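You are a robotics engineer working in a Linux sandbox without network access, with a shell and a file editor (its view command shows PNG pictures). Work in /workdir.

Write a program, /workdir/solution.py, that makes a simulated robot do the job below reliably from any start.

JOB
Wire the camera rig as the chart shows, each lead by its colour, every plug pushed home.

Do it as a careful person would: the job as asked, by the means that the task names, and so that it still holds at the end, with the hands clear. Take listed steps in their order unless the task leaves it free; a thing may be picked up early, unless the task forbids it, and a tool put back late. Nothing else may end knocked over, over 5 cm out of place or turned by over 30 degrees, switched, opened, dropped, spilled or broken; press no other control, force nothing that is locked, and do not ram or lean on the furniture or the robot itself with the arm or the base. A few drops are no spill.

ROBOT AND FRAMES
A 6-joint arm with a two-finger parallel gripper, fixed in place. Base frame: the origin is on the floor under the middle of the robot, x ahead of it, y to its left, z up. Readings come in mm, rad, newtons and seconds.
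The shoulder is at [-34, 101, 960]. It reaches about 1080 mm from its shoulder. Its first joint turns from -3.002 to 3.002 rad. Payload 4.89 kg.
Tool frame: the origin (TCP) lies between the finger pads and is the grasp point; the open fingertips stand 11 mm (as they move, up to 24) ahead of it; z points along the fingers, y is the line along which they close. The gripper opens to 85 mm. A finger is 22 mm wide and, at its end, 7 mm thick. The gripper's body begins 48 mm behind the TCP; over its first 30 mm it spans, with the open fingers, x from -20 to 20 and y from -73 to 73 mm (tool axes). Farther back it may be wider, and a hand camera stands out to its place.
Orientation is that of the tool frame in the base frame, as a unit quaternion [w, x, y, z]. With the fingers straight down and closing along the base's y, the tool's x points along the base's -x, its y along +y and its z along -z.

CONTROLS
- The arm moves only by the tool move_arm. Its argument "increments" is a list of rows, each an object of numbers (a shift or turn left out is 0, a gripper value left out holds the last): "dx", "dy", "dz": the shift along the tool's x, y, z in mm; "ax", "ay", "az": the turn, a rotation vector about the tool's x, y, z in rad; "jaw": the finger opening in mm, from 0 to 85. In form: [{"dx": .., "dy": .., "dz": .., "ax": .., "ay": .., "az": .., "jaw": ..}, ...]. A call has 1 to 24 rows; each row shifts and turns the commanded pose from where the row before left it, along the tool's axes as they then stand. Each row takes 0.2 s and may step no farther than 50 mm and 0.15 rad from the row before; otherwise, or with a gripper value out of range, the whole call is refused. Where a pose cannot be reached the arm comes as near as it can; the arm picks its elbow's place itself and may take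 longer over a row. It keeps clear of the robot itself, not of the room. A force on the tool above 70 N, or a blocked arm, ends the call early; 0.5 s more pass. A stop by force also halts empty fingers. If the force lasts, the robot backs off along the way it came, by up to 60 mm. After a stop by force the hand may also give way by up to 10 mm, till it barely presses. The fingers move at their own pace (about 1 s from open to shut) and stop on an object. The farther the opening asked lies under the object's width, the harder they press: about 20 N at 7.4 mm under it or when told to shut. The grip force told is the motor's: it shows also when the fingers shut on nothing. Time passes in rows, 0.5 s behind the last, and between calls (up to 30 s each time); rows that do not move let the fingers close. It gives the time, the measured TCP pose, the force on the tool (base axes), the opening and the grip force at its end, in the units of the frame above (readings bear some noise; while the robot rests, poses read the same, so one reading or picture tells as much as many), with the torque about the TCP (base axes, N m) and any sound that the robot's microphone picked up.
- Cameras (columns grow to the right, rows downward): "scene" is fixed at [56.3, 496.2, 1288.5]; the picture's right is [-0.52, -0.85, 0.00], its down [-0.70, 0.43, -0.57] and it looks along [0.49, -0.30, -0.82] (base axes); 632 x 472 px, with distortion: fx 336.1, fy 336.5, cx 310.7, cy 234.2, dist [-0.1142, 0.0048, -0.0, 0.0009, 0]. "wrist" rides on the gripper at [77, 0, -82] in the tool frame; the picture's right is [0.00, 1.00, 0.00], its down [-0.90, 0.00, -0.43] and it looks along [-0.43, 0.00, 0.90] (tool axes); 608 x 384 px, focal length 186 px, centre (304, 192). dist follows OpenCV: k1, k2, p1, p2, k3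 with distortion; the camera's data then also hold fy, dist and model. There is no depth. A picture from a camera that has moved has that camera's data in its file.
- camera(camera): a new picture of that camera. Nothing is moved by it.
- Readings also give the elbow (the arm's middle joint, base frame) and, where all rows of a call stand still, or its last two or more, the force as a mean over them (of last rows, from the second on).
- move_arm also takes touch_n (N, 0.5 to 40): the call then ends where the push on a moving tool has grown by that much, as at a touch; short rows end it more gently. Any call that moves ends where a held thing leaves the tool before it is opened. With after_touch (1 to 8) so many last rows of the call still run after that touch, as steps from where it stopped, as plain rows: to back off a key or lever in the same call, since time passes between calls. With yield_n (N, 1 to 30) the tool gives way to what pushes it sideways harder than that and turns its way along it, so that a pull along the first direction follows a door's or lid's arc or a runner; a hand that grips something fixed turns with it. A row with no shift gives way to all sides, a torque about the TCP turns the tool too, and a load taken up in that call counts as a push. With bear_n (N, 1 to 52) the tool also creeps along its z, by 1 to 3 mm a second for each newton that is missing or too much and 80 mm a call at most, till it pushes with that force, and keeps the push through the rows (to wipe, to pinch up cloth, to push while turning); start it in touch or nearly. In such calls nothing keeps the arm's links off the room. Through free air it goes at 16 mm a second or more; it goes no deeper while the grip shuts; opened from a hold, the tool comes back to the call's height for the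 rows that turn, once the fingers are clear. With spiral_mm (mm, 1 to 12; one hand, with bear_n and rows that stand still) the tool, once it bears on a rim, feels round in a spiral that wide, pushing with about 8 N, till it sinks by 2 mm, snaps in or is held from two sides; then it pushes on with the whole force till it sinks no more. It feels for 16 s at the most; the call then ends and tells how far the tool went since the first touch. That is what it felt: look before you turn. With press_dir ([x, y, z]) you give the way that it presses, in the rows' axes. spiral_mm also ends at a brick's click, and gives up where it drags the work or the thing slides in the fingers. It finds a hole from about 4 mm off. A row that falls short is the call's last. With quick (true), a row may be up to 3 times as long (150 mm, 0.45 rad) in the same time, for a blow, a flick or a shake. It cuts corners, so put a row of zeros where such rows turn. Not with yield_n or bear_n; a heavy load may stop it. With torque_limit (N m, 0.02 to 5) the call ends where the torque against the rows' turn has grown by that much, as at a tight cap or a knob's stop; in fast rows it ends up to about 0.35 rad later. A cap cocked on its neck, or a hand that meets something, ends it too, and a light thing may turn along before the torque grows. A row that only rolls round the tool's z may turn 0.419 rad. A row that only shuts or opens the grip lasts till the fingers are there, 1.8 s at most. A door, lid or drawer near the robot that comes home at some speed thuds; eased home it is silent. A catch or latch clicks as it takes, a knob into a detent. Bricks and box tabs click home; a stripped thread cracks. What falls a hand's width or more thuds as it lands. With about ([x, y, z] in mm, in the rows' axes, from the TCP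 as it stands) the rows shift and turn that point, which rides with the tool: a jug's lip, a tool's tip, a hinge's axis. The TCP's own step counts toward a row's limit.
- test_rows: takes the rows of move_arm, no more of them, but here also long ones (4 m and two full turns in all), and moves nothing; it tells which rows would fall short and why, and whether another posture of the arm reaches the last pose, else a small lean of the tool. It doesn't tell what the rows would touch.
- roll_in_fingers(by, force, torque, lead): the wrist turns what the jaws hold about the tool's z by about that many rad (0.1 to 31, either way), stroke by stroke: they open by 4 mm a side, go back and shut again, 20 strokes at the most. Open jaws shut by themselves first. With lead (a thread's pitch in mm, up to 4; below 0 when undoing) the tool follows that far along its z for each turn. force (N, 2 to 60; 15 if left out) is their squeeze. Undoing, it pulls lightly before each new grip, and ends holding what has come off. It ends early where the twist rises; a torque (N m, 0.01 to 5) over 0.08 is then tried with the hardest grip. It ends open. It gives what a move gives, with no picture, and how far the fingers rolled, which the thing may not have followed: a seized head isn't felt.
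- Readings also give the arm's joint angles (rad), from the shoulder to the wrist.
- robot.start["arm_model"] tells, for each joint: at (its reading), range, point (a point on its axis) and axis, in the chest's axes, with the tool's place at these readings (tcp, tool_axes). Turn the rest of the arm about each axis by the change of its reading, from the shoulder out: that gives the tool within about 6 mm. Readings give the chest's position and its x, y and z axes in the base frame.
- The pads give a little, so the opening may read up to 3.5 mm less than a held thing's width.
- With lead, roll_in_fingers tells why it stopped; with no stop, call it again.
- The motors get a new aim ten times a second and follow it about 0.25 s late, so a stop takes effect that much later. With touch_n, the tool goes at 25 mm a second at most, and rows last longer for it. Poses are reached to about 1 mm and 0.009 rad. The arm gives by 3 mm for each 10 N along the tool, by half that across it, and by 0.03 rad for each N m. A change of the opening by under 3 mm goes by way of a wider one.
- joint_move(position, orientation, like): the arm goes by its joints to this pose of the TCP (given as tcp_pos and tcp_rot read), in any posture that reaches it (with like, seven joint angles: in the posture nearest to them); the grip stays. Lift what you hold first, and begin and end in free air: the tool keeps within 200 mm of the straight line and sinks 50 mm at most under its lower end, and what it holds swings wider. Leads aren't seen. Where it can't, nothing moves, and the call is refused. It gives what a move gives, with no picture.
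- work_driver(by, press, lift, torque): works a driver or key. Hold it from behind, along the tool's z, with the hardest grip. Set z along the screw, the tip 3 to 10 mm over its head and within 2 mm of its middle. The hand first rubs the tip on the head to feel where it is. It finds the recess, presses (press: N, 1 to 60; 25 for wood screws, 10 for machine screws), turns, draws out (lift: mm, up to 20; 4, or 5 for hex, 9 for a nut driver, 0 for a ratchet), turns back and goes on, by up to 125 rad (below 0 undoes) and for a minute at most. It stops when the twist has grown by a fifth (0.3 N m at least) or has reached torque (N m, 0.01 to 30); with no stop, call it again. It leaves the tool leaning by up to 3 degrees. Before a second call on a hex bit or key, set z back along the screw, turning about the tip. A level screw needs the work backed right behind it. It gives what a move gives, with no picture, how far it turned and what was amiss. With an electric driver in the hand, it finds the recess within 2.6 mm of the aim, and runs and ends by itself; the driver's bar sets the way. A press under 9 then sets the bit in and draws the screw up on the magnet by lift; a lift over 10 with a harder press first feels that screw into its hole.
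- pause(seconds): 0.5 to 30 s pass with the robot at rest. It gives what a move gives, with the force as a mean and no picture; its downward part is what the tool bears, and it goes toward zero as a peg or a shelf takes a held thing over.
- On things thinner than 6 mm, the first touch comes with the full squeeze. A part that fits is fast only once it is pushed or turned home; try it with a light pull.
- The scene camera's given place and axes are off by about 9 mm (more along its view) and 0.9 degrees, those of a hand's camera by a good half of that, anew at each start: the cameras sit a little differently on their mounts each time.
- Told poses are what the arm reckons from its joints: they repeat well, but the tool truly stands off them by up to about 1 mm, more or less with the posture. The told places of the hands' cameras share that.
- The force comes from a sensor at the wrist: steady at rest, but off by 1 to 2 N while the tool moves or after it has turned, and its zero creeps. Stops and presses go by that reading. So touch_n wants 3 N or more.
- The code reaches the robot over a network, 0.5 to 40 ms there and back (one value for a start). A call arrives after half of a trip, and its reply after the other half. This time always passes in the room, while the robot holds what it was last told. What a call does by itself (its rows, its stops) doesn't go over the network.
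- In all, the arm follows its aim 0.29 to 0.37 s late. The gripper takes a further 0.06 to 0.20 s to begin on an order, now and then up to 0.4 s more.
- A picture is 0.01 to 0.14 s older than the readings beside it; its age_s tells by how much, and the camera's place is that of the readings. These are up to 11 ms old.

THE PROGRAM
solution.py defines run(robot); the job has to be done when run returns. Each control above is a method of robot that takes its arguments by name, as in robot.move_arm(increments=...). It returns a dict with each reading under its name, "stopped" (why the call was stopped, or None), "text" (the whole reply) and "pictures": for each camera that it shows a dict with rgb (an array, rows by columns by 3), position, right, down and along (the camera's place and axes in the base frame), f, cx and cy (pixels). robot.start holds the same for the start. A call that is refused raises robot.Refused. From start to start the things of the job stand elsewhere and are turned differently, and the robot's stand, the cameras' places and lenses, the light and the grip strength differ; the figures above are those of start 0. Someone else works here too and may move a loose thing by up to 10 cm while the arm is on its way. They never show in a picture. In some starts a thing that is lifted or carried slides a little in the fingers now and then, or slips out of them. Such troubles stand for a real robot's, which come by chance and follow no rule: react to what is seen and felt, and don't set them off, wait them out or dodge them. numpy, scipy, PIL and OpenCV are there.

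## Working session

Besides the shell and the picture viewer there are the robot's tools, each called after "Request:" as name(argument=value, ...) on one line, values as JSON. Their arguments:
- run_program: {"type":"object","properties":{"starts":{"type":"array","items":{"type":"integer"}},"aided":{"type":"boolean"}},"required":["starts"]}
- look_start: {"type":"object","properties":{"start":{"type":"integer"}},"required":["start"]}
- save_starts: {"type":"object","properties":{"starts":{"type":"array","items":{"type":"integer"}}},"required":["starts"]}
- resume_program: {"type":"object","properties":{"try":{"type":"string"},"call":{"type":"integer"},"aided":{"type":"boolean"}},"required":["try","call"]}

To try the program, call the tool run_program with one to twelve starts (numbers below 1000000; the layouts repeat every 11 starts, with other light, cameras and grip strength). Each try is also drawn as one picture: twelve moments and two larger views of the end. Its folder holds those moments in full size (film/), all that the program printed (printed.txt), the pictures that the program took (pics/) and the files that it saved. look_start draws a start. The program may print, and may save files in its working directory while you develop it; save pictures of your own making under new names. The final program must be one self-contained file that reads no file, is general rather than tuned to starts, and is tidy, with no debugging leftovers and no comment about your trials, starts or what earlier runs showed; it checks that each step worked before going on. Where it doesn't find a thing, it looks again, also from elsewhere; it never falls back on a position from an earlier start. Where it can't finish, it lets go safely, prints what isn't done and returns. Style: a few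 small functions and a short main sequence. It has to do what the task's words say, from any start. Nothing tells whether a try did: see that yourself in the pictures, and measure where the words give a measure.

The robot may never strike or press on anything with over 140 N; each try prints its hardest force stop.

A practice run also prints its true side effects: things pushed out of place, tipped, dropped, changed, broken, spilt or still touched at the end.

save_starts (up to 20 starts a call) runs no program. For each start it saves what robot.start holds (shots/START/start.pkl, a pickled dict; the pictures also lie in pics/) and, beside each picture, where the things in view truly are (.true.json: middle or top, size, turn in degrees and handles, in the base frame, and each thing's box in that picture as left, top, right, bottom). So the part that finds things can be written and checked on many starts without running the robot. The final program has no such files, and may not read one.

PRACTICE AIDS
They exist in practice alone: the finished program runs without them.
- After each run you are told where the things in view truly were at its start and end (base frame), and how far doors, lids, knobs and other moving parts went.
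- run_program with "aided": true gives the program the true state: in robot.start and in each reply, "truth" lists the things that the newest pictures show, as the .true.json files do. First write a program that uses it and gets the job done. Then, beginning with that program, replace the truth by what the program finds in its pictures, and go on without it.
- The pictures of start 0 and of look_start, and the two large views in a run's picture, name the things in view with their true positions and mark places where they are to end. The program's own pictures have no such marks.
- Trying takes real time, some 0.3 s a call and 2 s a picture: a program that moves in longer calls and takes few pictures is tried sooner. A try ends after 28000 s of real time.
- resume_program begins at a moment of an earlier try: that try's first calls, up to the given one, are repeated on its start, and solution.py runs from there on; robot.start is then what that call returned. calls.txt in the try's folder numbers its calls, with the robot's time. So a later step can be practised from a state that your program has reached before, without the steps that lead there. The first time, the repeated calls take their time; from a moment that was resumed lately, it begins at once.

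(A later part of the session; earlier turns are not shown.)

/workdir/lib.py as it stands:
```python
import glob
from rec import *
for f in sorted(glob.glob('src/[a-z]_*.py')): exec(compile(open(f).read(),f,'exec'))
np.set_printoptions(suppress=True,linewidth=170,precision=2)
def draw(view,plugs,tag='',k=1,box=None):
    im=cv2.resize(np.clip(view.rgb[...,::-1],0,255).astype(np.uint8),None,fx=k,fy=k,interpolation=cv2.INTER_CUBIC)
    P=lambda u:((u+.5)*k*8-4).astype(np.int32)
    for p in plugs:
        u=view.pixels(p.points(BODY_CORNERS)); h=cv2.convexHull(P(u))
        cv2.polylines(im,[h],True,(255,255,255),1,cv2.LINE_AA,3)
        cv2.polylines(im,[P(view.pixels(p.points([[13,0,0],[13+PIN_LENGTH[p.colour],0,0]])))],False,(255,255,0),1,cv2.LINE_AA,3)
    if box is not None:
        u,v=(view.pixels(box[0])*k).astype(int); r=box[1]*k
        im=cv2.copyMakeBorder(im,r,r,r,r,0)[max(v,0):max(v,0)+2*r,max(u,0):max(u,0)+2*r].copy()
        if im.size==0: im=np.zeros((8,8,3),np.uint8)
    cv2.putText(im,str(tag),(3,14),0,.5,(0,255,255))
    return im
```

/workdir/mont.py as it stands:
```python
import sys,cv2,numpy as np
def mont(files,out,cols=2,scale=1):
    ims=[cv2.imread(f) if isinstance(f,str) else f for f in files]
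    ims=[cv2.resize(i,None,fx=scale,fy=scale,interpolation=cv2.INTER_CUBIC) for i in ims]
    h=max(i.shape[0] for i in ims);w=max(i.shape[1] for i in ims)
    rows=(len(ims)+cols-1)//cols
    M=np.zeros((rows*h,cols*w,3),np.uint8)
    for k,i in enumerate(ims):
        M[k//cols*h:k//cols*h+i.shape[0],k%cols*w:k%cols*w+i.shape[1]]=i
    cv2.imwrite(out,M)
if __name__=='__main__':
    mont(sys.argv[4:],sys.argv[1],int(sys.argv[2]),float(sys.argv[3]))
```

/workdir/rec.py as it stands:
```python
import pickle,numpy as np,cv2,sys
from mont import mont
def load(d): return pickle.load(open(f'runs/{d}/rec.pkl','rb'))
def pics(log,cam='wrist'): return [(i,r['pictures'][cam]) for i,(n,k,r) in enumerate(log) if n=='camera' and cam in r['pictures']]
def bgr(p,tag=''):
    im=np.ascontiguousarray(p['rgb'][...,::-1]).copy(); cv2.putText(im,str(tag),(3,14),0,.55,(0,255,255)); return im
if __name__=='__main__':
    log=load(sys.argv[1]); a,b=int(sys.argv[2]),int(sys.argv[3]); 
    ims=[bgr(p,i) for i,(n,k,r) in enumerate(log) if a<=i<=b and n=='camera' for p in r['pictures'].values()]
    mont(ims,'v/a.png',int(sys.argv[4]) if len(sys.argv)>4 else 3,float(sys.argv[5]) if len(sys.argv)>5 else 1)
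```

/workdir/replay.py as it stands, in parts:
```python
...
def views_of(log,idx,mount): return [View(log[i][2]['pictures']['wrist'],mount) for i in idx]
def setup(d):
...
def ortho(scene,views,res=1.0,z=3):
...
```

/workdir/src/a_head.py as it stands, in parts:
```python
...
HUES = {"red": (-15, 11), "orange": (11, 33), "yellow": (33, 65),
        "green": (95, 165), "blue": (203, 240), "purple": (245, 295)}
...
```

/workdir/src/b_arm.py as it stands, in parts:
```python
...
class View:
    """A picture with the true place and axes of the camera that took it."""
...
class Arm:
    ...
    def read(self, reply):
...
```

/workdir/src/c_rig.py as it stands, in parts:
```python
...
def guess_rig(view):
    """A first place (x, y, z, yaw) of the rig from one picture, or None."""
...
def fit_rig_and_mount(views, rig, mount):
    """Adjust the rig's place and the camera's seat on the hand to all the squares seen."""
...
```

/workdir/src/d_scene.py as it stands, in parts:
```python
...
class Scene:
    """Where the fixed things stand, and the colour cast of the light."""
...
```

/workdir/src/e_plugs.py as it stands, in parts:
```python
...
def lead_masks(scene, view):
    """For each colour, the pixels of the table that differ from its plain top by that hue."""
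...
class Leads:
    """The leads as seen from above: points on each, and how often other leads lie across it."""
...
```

View /workdir/v/a.png

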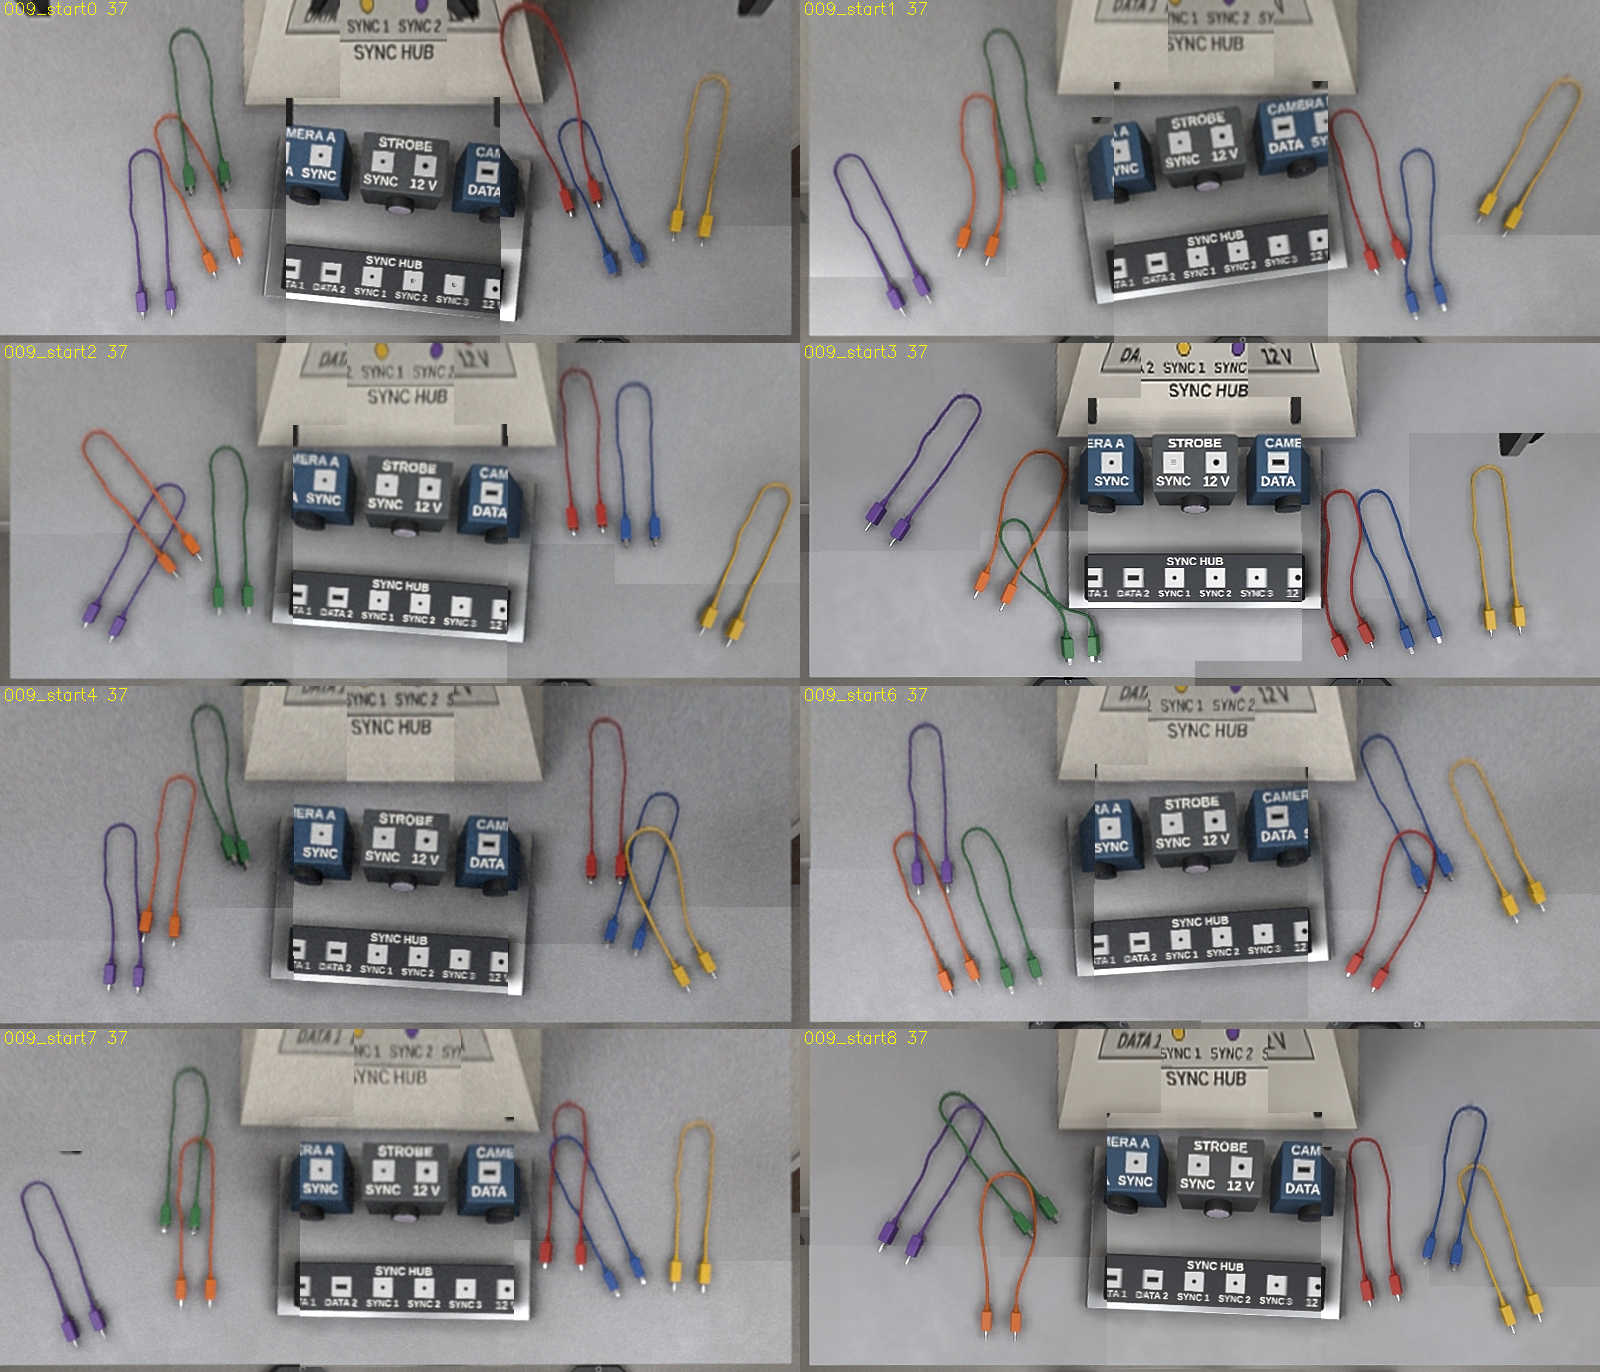

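```bash
cd /workdir; sed -n 2,12p runs/009_start7/log.txt; sed -n 37,70p runs/009_start7/calls.txt | cut -c1-60 | tr '\n' ';'; python3 - <<'E'
from replay import *
ims=[]
for d,y0 in (('009_start7',-290),('009_start0',-300),('009_start8',330)):
    log,P,steps,mount,scene=setup(d)
    v=views_of(log,[i for i in P if i<37][-5:],mount); im=ortho(scene,v,.5)
    c=int((560-y0)*2); ims.append(im[100:900,c-260:c+260])
mont(ims,'v/a.png',3,1)
E
```

```text
[37] 43s []
   r7 r-15 o6 o11 y17 y17 g13 g15 b25 b25 p15 p15
   seen blue [ 625.1  -94.5  747.1 -153.     0.2    2.4] m0.782 1.00
   lean 0.95 crowd 0.00 0.00
   land [691. 600. 747.] [ 68. 406. -37.]
   blade 0.73/0.03 0.66/0.09
   square [0.2 0.6 0. ]
   in 0 yaw 1.57 snap depth 7.6 sank 7.3 [-0.1  1.8] 14.0
[70] 107s [0]
   b5
   seen blue [663.5 515.4 752.4  68.7   1.8  16.5] m0.172 1.00
37 50.2 s move_arm;38 50.2 s camera;39 52.9 s move_arm;40 52.9 s camera;41 57.3 s move_arm;42 57.4 s camera;43 58.4 s move_arm;44 59.8 s move_arm;45 61.0 s move_arm;46 61.0 s camera;47 66.8 s move_arm;48 72.2 s move_arm;49 77.2 s move_arm;50 77.2 s camera;51 80.1 s move_arm;52 85.1 s move_arm;53 85.2 s camera;54 86.2 s move_arm;55 87.7 s move_arm;56 91.5 s move_arm;57 92.7 s move_arm;58 94.3 s move_arm;59 95.2 s move_arm;60 98.8 s move_arm;61 98.8 s camera;62 100.5 s move_arm;63 100.5 s camera;64 102.8 s move_arm;65 102.9 s camera;66 105.1 s move_arm;67 105.1 s camera;68 106.8 s move_arm;69 106.8 s camera;70 114.8 s move_arm;
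```

View /workdir/v/a.png

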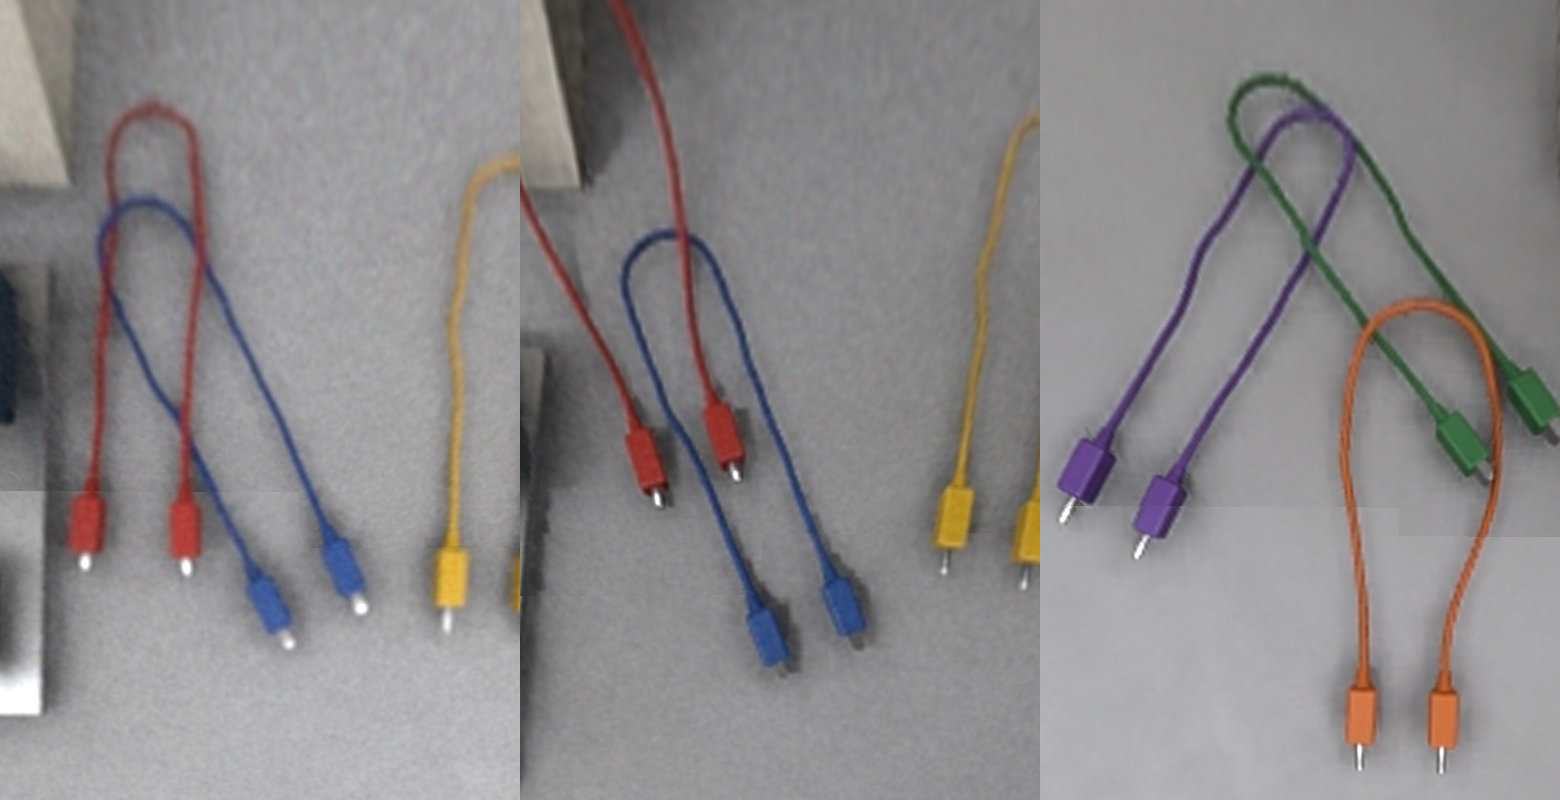

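```bash
cd /workdir; cp solution.py sol_009.py; python3 - <<'E'
from rec import *
log=load('009_start7')
rows=[r for i in (47,48,49) for r in log[i][1]['increments']]
print(len(rows))
open('solution.py','w').write('''
ROWS=%r
def run(robot):
    for k in range(0,len(ROWS),6):
        r=robot.move_arm(increments=ROWS[k:k+6]); print(k,r["tcp_pos"],r["force"])
        robot.camera(camera="scene")
'''%rows)
E
```

```text
70
```

Request:
resume_program(try="009_start7", call=46)

```text
start 7: the program ran to its end; ended at 83 s after 24 calls; force stops 0; side effects: rig blue lead b is still touched; picture: runs/010_start7/film.png
truly, at the start (base frame, mm): blue lead middle [742.0, -61.0, 744.0]; blue plug middle [643.0, -131.0, 747.0], turned 41.0 degrees; blue plug middle [625.0, -94.0, 747.0], turned -85.0 degrees; green lead middle [833.0, 499.0, 744.0]; green plug middle [712.0, 489.0, 747.0], turned -9.0 degrees; green plug middle [715.0, 528.0, 747.0], turned -93.0 degrees; yellow lead middle [756.0, -211.0, 743.0]; yellow plug middle [633.0, -223.0, 747.0], turned -24.0 degrees; yellow plug middle [635.0, -183.0, 747.0], turned -35.0 degrees; purple lead middle [677.0, 684.0, 743.0]; purple plug middle [570.0, 622.0, 747.0], turned 1.0 degrees; purple plug middle [556.0, 659.0, 747.0], turned -10.0 degrees; orange lead middle [734.0, 486.0, 743.0]; orange plug middle [611.0, 468.0, 747.0], turned -175.0 degrees; orange plug middle [612.0, 508.0, 747.0], turned -98.0 degrees; red lead middle [783.0, -35.0, 745.0]
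truly, at the end (base frame, mm): blue lead middle [689.0, 613.0, 1077.0]; blue plug middle [672.0, 600.0, 889.0], turned -64.0 degrees; blue plug middle [681.0, 605.0, 1193.0], turned 29.0 degrees; green lead middle [833.0, 499.0, 744.0]; green plug middle [712.0, 489.0, 747.0], turned -9.0 degrees; green plug middle [715.0, 528.0, 747.0], turned -93.0 degrees; yellow lead middle [756.0, -211.0, 743.0]; yellow plug middle [633.0, -223.0, 747.0], turned -24.0 degrees; yellow plug middle [635.0, -183.0, 747.0], turned -35.0 degrees; purple lead middle [677.0, 684.0, 743.0]; purple plug middle [570.0, 622.0, 747.0], turned 1.0 degrees; purple plug middle [556.0, 659.0, 747.0], turned -10.0 degrees; orange lead middle [734.0, 486.0, 743.0]; orange plug middle [611.0, 468.0, 747.0], turned -175.0 degrees; orange plug middle [612.0, 508.0, 747.0], turned -98.0 degrees; red lead middle [702.0, 637.0, 1007.0]
0 [636.6, -86.1, 864.0] [-0.3, -0.3, -0.6]
6 [630.9, -86.1, 922.6] [-1.3, -0.7, -0.5]
12 [624.5, -86.1, 981.1] [-1.6, 0.0, -0.4]
18 [617.9, -86.3, 1039.2] [-2.9, -0.3, -0.2]
24 [629.6, -87.5, 1185.1] [-2.9, -0.7, -1.3]
30 [587.0, -35.0, 1309.5] [-3.2, 0.3, -0.7]
36 [580.8, 109.8, 1329.7] [-2.4, -0.5, 0.4]
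42 [584.2, 270.6, 1329.9] [-2.5, -0.8, 0.1]
48 [595.3, 426.7, 1316.7] [-2.3, -0.2, -0.2]
54 [647.2, 555.0, 1237.0] [-1.6, -0.2, 0.7]
60 [664.9, 597.9, 1210.8] [-2.2, -0.4, 0.9]
66 [664.9, 597.9, 1210.7] [-2.4, -0.5, 0.8]
```

```bash
cd /workdir; cat mont.py; python3 - <<'E'
import cv2,glob
from mont import mont
F=sorted(glob.glob('runs/010_start7/pics/*scene.png')); print(F[-13:])
mont([cv2.imread(f)[:300,:] for f in F[-12:]],'v/a.png',3,0.95)
E
```

```text
import sys,cv2,numpy as np
def mont(files,out,cols=2,scale=1):
    ims=[cv2.imread(f) if isinstance(f,str) else f for f in files]
    ims=[cv2.resize(i,None,fx=scale,fy=scale,interpolation=cv2.INTER_CUBIC) for i in ims]
    h=max(i.shape[0] for i in ims);w=max(i.shape[1] for i in ims)
    rows=(len(ims)+cols-1)//cols
    M=np.zeros((rows*h,cols*w,3),np.uint8)
    for k,i in enumerate(ims):
        M[k//cols*h:k//cols*h+i.shape[0],k%cols*w:k%cols*w+i.shape[1]]=i
    cv2.imwrite(out,M)
if __name__=='__main__':
    mont(sys.argv[4:],sys.argv[1],int(sys.argv[2]),float(sys.argv[3]))
['runs/010_start7/pics/058_scene.png', 'runs/010_start7/pics/060_scene.png', 'runs/010_start7/pics/062_scene.png', 'runs/010_start7/pics/064_scene.png', 'runs/010_start7/pics/066_scene.png', 'runs/010_start7/pics/068_scene.png', 'runs/010_start7/pics/070_scene.png', 'runs/010_start7/pics/072_scene.png', 'runs/010_start7/pics/074_scene.png', 'runs/010_start7/pics/076_scene.png', 'runs/010_start7/pics/078_scene.png', 'runs/010_start7/pics/080_scene.png']
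```

View /workdir/v/a.png

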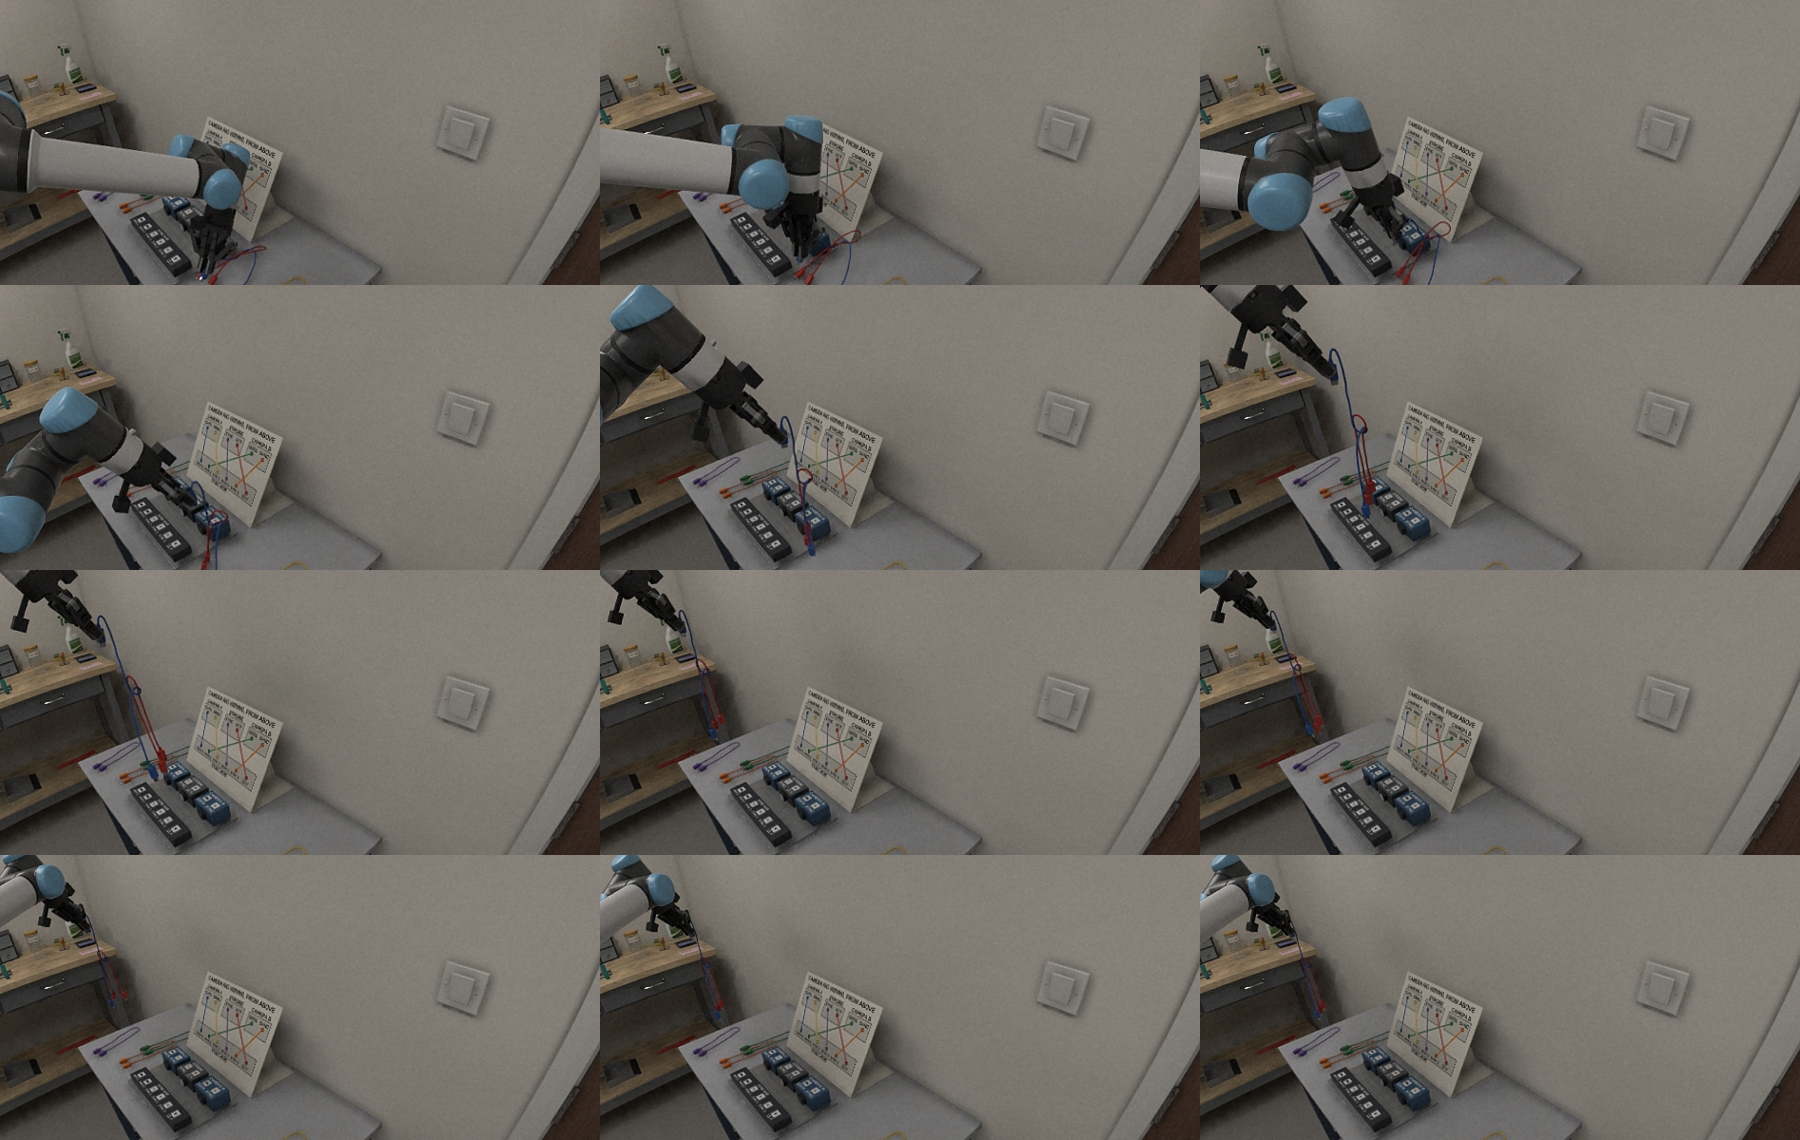

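```bash
cd /workdir; cat > t10.py <<'E'
from replay import *
import json,glob,os
def from_pics(d,n):
    F=sorted(glob.glob(f'runs/{d}/pics/*_wrist.json'))[1:]
    return [dict(json.load(open(f)),rgb=cv2.imread(f[:-4]+'png')[...,::-1]) for f in F][n]
D={}
for k in range(11):
    d='009_start%d'%k; ps=from_pics(d,slice(0,17))
    v=[View(p,np.zeros(6)) for p in ps]
    rig,mount=fit_rig_and_mount(v[:6],guess_rig(v[0]),np.zeros(6))
    v=[View(p,mount) for p in ps]; scene=Scene(rig,v[:11])
    scene.wiring={'blue':(6,0),'yellow':(7,2),'purple':(8,3),'red':(9,5),'green':(10,1),'orange':(11,4)}
    D[k]=(rig,mount,ps)
    L=Leads(scene,v[12:17]); print(k,L.covered)
pickle.dump(D,open('first.pkl','wb'))
E
python3 t10.py | grep -v cal; cat > t11.py <<'E'
from replay import *
D=pickle.load(open('first.pkl','rb'))
def get(k):
    rig,mount,ps=D[k]; v=[View(p,mount) for p in ps]; scene=Scene(rig,v[:11])
    scene.wiring={'blue':(6,0),'yellow':(7,2),'purple':(8,3),'red':(9,5),'green':(10,1),'orange':(11,4)}
    return scene,v[12:17]
if __name__=='__main__':
  ims=[]
  for k,y0,x0 in ((0,330,210),(2,340,210),(3,250,170),(4,-340,200),(5,330,200),(5,-330,200),(6,370,200),(6,-300,230),(7,290,250),(8,-360,220),(9,330,200),(9,-330,200),(10,330,200),(10,-330,200),(1,280,250)):
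    scene,v=get(k); im=ortho(scene,v,.7); c=int((560-y0)/.7); r=int((470-x0)/.7)
    im=im[r-190:r+190,c-165:c+165].copy(); cv2.putText(im,str(k),(3,14),0,.55,(0,255,255)); ims.append(im)
  mont(ims,'v/a.png',5,1.05)
E
python3 t11.py
```

```text
0 {'red': 0, 'orange': 0, 'yellow': 0, 'green': 0, 'blue': 1, 'purple': 0}
1 {'red': 0, 'orange': 0, 'yellow': 0, 'green': 0, 'blue': 0, 'purple': 0}
2 {'red': 0, 'orange': 2, 'yellow': 0, 'green': 0, 'blue': 0, 'purple': 2}
3 {'red': 0, 'orange': 0, 'yellow': 0, 'green': 1, 'blue': 0, 'purple': 0}
4 {'red': 0, 'orange': 1, 'yellow': 0, 'green': 0, 'blue': 1, 'purple': 0}
5 {'red': 0, 'orange': 0, 'yellow': 0, 'green': 1, 'blue': 0, 'purple': 0}
6 {'red': 0, 'orange': 0, 'yellow': 0, 'green': 0, 'blue': 1, 'purple': 1}
7 {'red': 0, 'orange': 1, 'yellow': 0, 'green': 1, 'blue': 1, 'purple': 0}
8 {'red': 0, 'orange': 0, 'yellow': 2, 'green': 1, 'blue': 1, 'purple': 2}
9 {'red': 0, 'orange': 0, 'yellow': 0, 'green': 0, 'blue': 1, 'purple': 0}
10 {'red': 0, 'orange': 0, 'yellow': 0, 'green': 0, 'blue': 0, 'purple': 0}
```

View /workdir/v/a.png

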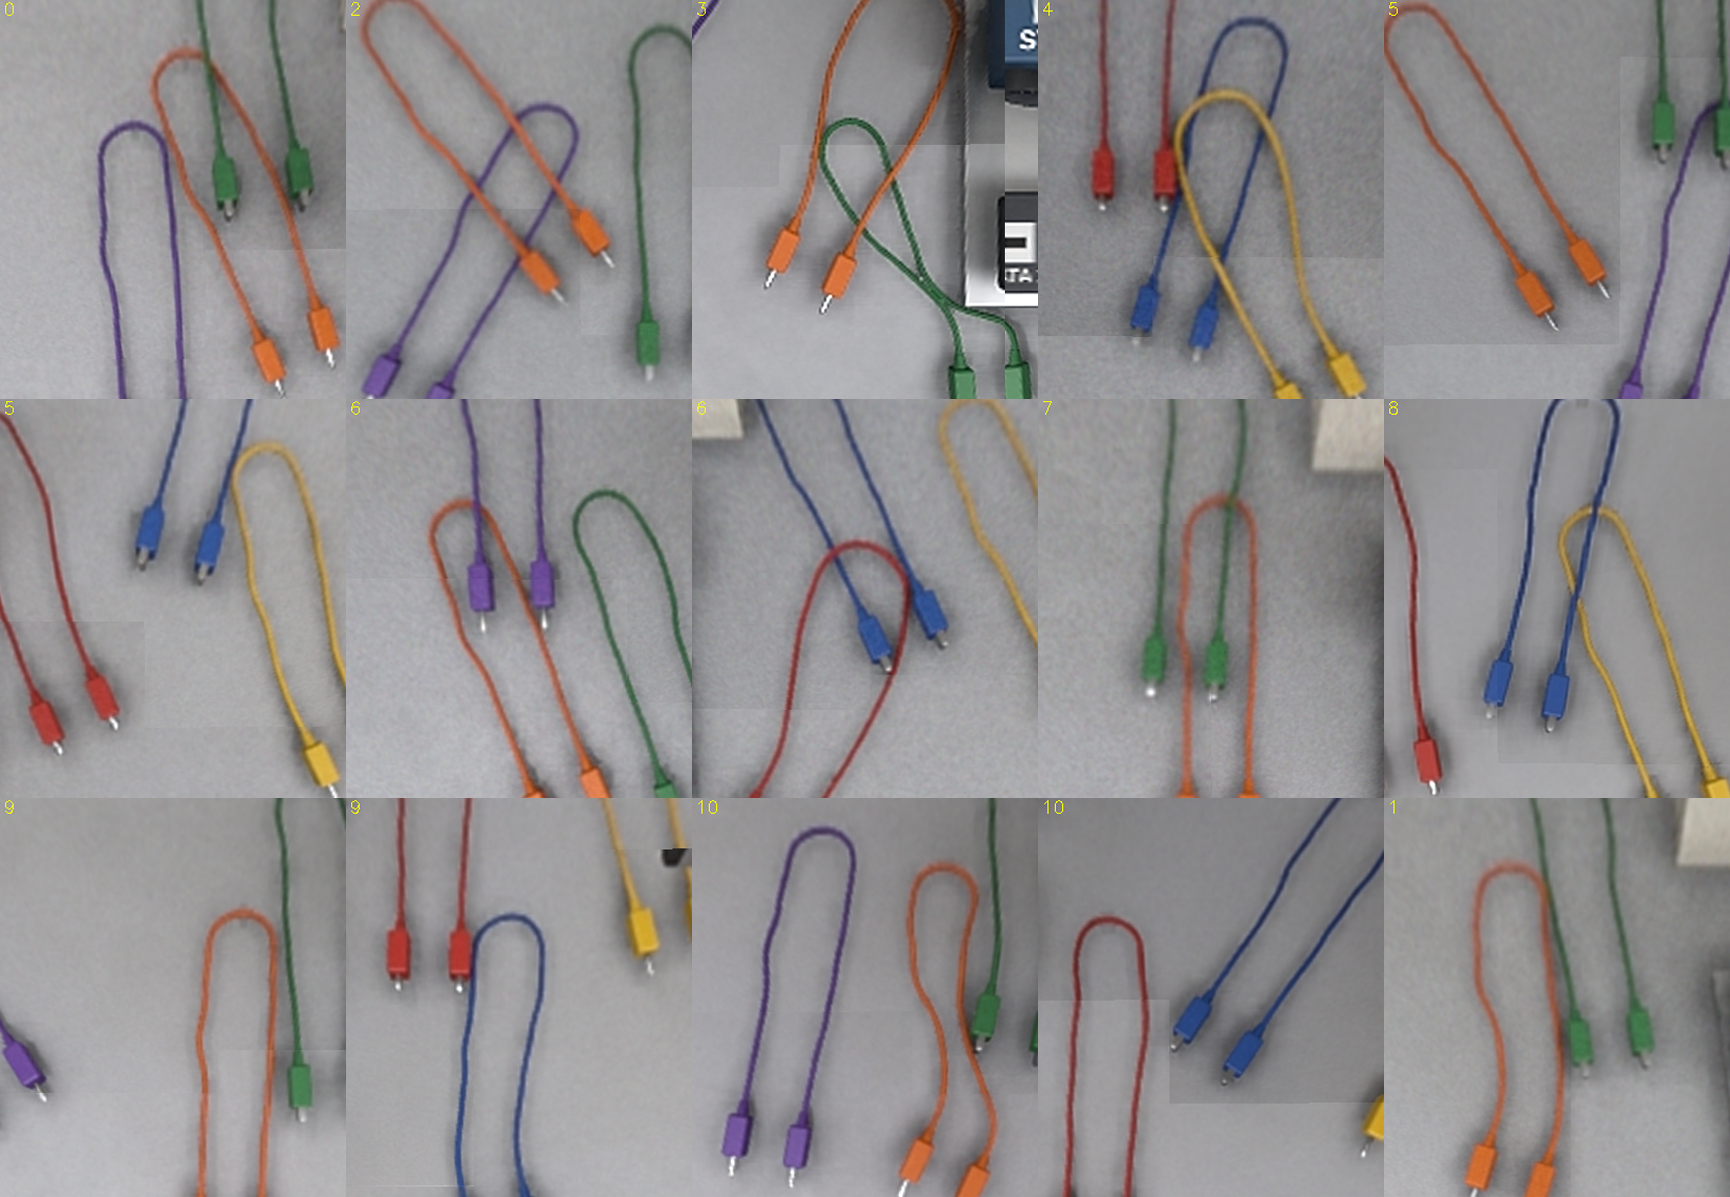

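```bash
cd /workdir; cat > t12.py <<'E'
from t11 import *
def local_tone(rgb,mask,s):
    m=mask.astype(np.float32)
    return cv2.GaussianBlur(rgb*m[...,None],(0,0),s)/(cv2.GaussianBlur(m,(0,0),s)[...,None]+1e-6)
def crossings(view,masks):
    """share out the pixels between the colours, count the pieces"""
    rgb=cv2.GaussianBlur(view.rgb,(0,0),.5)
    rgb=rgb-0.5*rgb.mean(2,keepdims=True)
    near={c:cv2.dilate(m,np.ones((7,7)))>0 for c,m in masks.items()}
    plain=local_tone(rgb,sum(near.values())==0,8)
    off=[np.linalg.norm(rgb-plain,axis=2)*1.25]+[np.where(near[c],np.linalg.norm(rgb-local_tone(rgb,masks[c],5),axis=2),1e3) for c in HUES]
    lab=np.argmin(off,0); out={}
    for k,c in enumerate(HUES,1):
        own=(lab==k).astype(np.uint8); oth=((lab>0)&(lab!=k)).astype(np.uint8)
        n,L,st,_=cv2.connectedComponentsWithStats(own)
        own=((L>0)&(st[L,4]>12)).astype(np.uint8)
        br=(lab==k)|((cv2.dilate(oth,np.ones((3,3)))&cv2.dilate(own,np.ones((13,13))))>0)
        g=cv2.connectedComponents(br.astype(np.uint8))[1]
        out[c]=len(set(L[own>0]))-len(set(g[own>0]))
    return lab,out
PAL=np.array([[90,90,90],[0,0,255],[0,128,255],[0,255,255],[0,200,0],[255,80,0],[255,0,200]],np.uint8)
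if __name__=='__main__':
  ims=[]
  for k in range(11):
    scene,V=get(k); R=[]
    for j in (0,1,3,4):
        m=lead_masks(scene,V[j]); lab,out=crossings(V[j],m); R.append(out)
        if k in(0,2,7,8): ims.append(PAL[lab][:300,130:480])
    print(k,{c:[r[c] for r in R] for c in HUES if any(r[c] for r in R)})
  mont(ims,'v/a.png',4,1.2)
E
python3 t12.py
```

```text
0 {'red': [1, 0, 0, 0], 'green': [0, 0, 1, 1], 'blue': [1, 1, 0, 0]}
1 {'green': [0, 1, 0, 0]}
2 {'red': [0, 0, 1, 1], 'orange': [0, 0, 0, 2], 'purple': [0, 0, 4, 4]}
3 {'green': [0, 0, 1, 2], 'blue': [1, 1, 0, 0]}
4 {'orange': [0, 0, 1, 2], 'blue': [4, 4, 0, 0], 'purple': [0, 0, 1, 1]}
5 {'green': [1, 1, 0, 0], 'purple': [1, 1, 0, 0]}
6 {'orange': [1, 1, 0, 0], 'blue': [0, 0, 1, 1]}
7 {'red': [1, 0, 0, 0], 'orange': [1, 1, 0, 0], 'green': [1, 1, 0, 0], 'blue': [0, 0, 2, 2]}
8 {'yellow': [0, 0, 2, 2], 'green': [3, 3, 0, 0], 'purple': [2, 2, 0, 0]}
9 {'blue': [1, 0, 0, 0]}
10 {}
```

View /workdir/v/a.png

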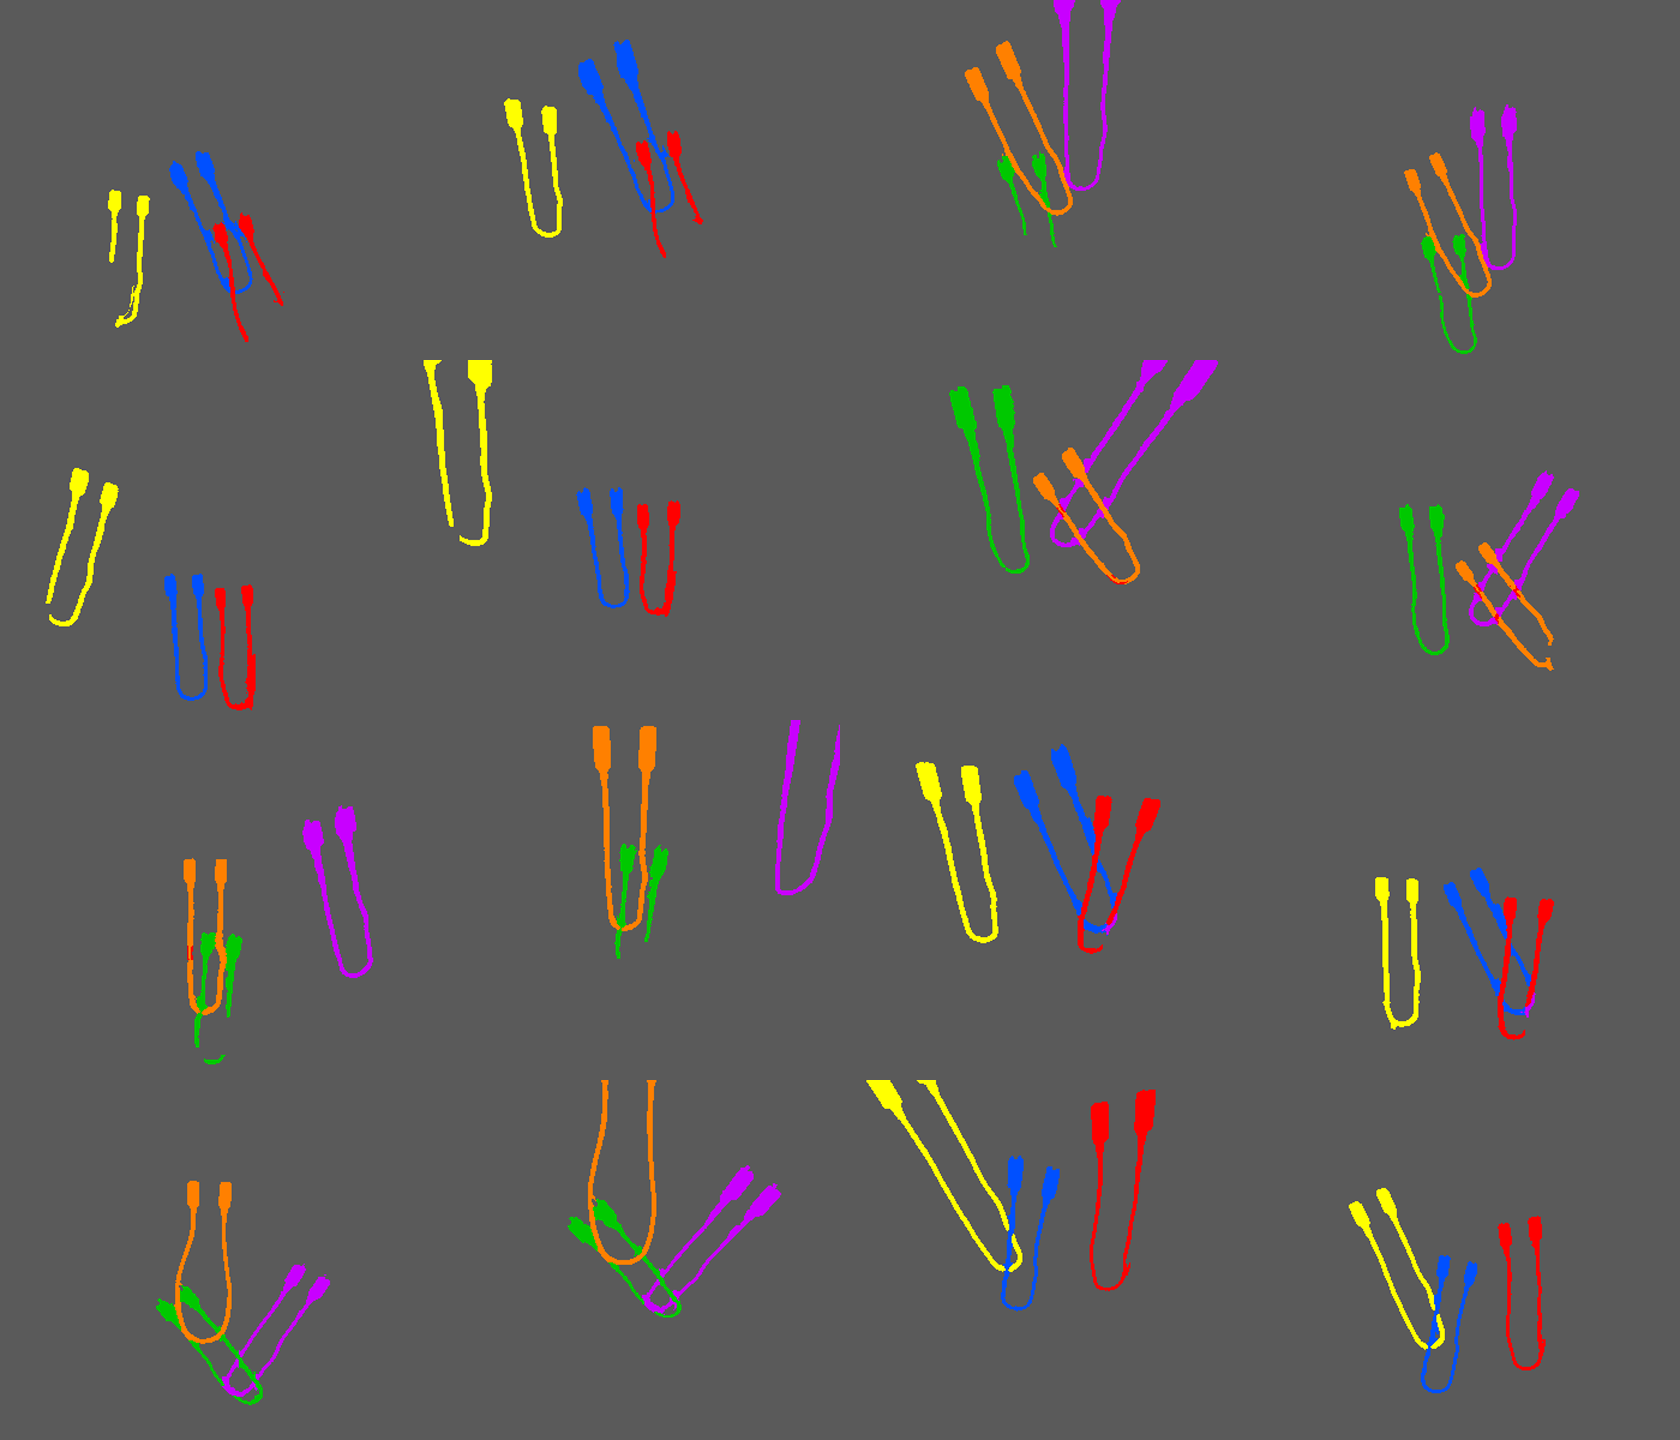

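```bash
cd /workdir; python3 - <<'E'
import re,numpy as np
np.set_printoptions(suppress=True,precision=0)
for k in range(11):
    t=open(f'runs/009_start{k}/log.txt').read()
    rig=np.array(re.search(r'cal \[(.*?)\]',t)[1].split(),float)
    ST=re.split(r'\n(?=\[\d+\])',t)[1:]
    for a,b in zip(ST,ST[1:]):
        m=re.search(r'land \[(.*?)\] \[(.*?)\]',a); s=re.search(r'seen (\w+) \[(.*?)\]',b); i=re.findall(r'in (\d+) yaw (\S+)',a)
        if m and s and i and int(i[-1][0])<6:
            p=np.array(m[1].split(),float); l=np.array(m[2].split(),float); q=np.array(s[2].split(),float)
            y=[125,75,25,-25,-75,-125][int(i[-1][0])]
            sock=rig[:2]+[0,y]
            print(k,'rig',rig[:2],s[1][:3],'s%s'%i[-1][0],i[-1][1],'plan',l[:2],'err',q[:2]-p[:2],'R %.0f'%np.linalg.norm(q[:2]-sock),'h %.0f'%q[3])
E
```

```text
0 rig [538. 260.] pur s3 -0.39 plan [   4. -332.] err [40. -4.] R 310 h -114
0 rig [538. 260.] pur s3 -0.39 plan [   4. -332.] err [74. 23.] R 287 h -117
0 rig [538. 260.] gre s3 -0.39 plan [   4. -332.] err [167. 617.] R 340 h -172
0 rig [538. 260.] gre s1 1.57 plan [ 43. 359.] err [20. -1.] R 294 h 62
1 rig [571.  93.] gre s1 1.57 plan [  2. 356.] err [37.  2.] R 280 h 96
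1 rig [571.  93.] blu s0 -1.57 plan [128. 387.] err [ 21. -60.] R 235 h 63
1 rig [571.  93.] red s5 -0.79 plan [ 114. -375.] err [ 18. -14.] R 306 h -58
1 rig [571.  93.] red s5 -0.79 plan [ 114. -375.] err [35. 20.] R 291 h -73
2 rig [614.  70.] gre s1 1.57 plan [187. 294.] err [ 28. -10.] R 305 h 33
2 rig [614.  70.] gre s1 1.57 plan [187. 294.] err [ 16. -29.] R 284 h 25
2 rig [614.  70.] red s1 1.57 plan [187. 294.] err [ -90. -562.] R 377 h -176
2 rig [614.  70.] yel s2 0.00 plan [  38. -295.] err [ 6. 30.] R 293 h -96
2 rig [614.  70.] red s5 -0.39 plan [  48. -427.] err [ 20. -13.] R 319 h -113
2 rig [614.  70.] blu s0 -1.57 plan [ 55. 440.] err [ 33. -43.] R 293 h 84
2 rig [614.  70.] pur s3 0.00 plan [  41. -331.] err [ 3. -9.] R 318 h -100
2 rig [614.  70.] ora s4 0.00 plan [  44. -379.] err [15. 16.] R 292 h -95
2 rig [614.  70.] gre s1 -1.57 plan [ 50. 356.] err [ 18. -26.] R 267 h 87
3 rig [700.  76.] gre s1 1.57 plan [ 54. 344.] err [ 8. 18.] R 293 h 35
3 rig [700.  76.] red s5 -0.39 plan [ 174. -340.] err [-20. -36.] R 295 h -49
3 rig [700.  76.] blu s0 -1.57 plan [  7. 440.] err [ -8. -80.] R 235 h 96
3 rig [700.  76.] ora s4 -0.39 plan [ 114. -328.] err [ 20. -22.] R 306 h -70
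4 rig [600. 205.] yel s2 -0.39 plan [ -11. -276.] err [ 8. -9.] R 310 h -91
4 rig [600. 205.] red s2 -0.39 plan [ -11. -276.] err [150.   4.] R 320 h 179
4 rig [600. 205.] blu s0 -1.57 plan [ 53. 437.] err [ 12. -46.] R 278 h 85
4 rig [600. 205.] red s5 -0.39 plan [  47. -429.] err [22.  6.] R 302 h -98
4 rig [600. 205.] pur s3 0.00 plan [  41. -333.] err [19. 13.] R 299 h -111
4 rig [600. 205.] ora s4 0.00 plan [  44. -381.] err [23. 18.] R 293 h -94
5 rig [556. 151.] pur s3 -0.39 plan [  34. -331.] err [11. -3.] R 313 h -86
5 rig [556. 151.] gre s1 1.57 plan [166. 297.] err [ 14. -36.] R 252 h 84
5 rig [556. 151.] blu s0 -1.57 plan [ 44. 427.] err [ 40. -38.] R 271 h 88
6 rig [526. 118.] gre s1 1.57 plan [181. 281.] err [ 43. -17.] R 288 h 32
6 rig [526. 118.] gre s1 1.57 plan [181. 281.] err [ 6. -5.] R 272 h 36
6 rig [526. 118.] red s5 -0.79 plan [ -45. -401.] err [46. 46.] R 233 h -99
6 rig [526. 118.] blu s0 -1.57 plan [ 12. 437.] err [ 30. -41.] R 271 h 98
6 rig [526. 118.] yel s2 0.79 plan [  48. -275.] err [ 0. 11.] R 293 h -93
6 rig [526. 118.] ora s4 -0.79 plan [  40. -383.] err [14.  1.] R 314 h -80
6 rig [526. 118.] pur s3 1.57 plan [ 49. 278.] err [ 35. -10.] R 303 h 86
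7 rig [616. 195.] blu s0 1.57 plan [ 68. 406.] err [-28. -85.] R 201 h 69
7 rig [616. 195.] yel s2 -0.39 plan [  44. -278.] err [25.  6.] R 305 h -86
7 rig [616. 195.] ora s4 -0.39 plan [  45. -386.] err [-33.   8.] R 304 h -70
7 rig [616. 195.] gre s1 -1.57 plan [ 45. 346.] err [ 32. -14.] R 269 h 106
7 rig [616. 195.] gre s1 -1.57 plan [ 45. 346.] err [10.  2.] R 278 h 127
8 rig [674.  50.] red s5 -0.39 plan [  98. -380.] err [-39. 166.] R 102 h -51
8 rig [674.  50.] red s5 -0.39 plan [  98. -380.] err [35. 17.] R 268 h -101
8 rig [674.  50.] ora s4 -0.39 plan [ -11. -349.] err [31.  7.] R 265 h -102
9 rig [612.  73.] gre s1 1.57 plan [ 73. 378.] err [ 18. -28.] R 292 h 57
9 rig [612.  73.] blu s0 -1.57 plan [ 84. 391.] err [ -8. -40.] R 240 h 62
9 rig [612.  73.] ora s4 -0.39 plan [  24. -357.] err [20. 94.] R 191 h -105
9 rig [612.  73.] pur s3 -0.39 plan [  47. -332.] err [ 29. -19.] R 333 h -87
9 rig [612.  73.] red s5 0.00 plan [  52. -428.] err [18. 12.] R 297 h -96
9 rig [612.  73.] yel s2 0.00 plan [  45. -284.] err [16.  6.] R 309 h -86
10 rig [715.  66.] red s5 -0.39 plan [  87. -409.] err [22. -1.] R 301 h -79
10 rig [715.  66.] ora s4 -0.39 plan [  12. -365.] err [30.  4.] R 287 h -105
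10 rig [715.  66.] gre s1 -1.57 plan [165. 293.] err [27.  1.] R 296 h 47
10 rig [715.  66.] pur s1 -1.57 plan [165. 293.] err [-190.   95.] R 303 h 170
10 rig [715.  66.] pur s3 0.00 plan [ 46. 274.] err [ 24. -14.] R 295 h 88
10 rig [715.  66.] blu s0 -1.57 plan [ 50. 407.] err [ -8. -59.] R 229 h 88
10 rig [715.  66.] yel s2 0.00 plan [  43. -279.] err [14. -0.] R 309 h -96
```

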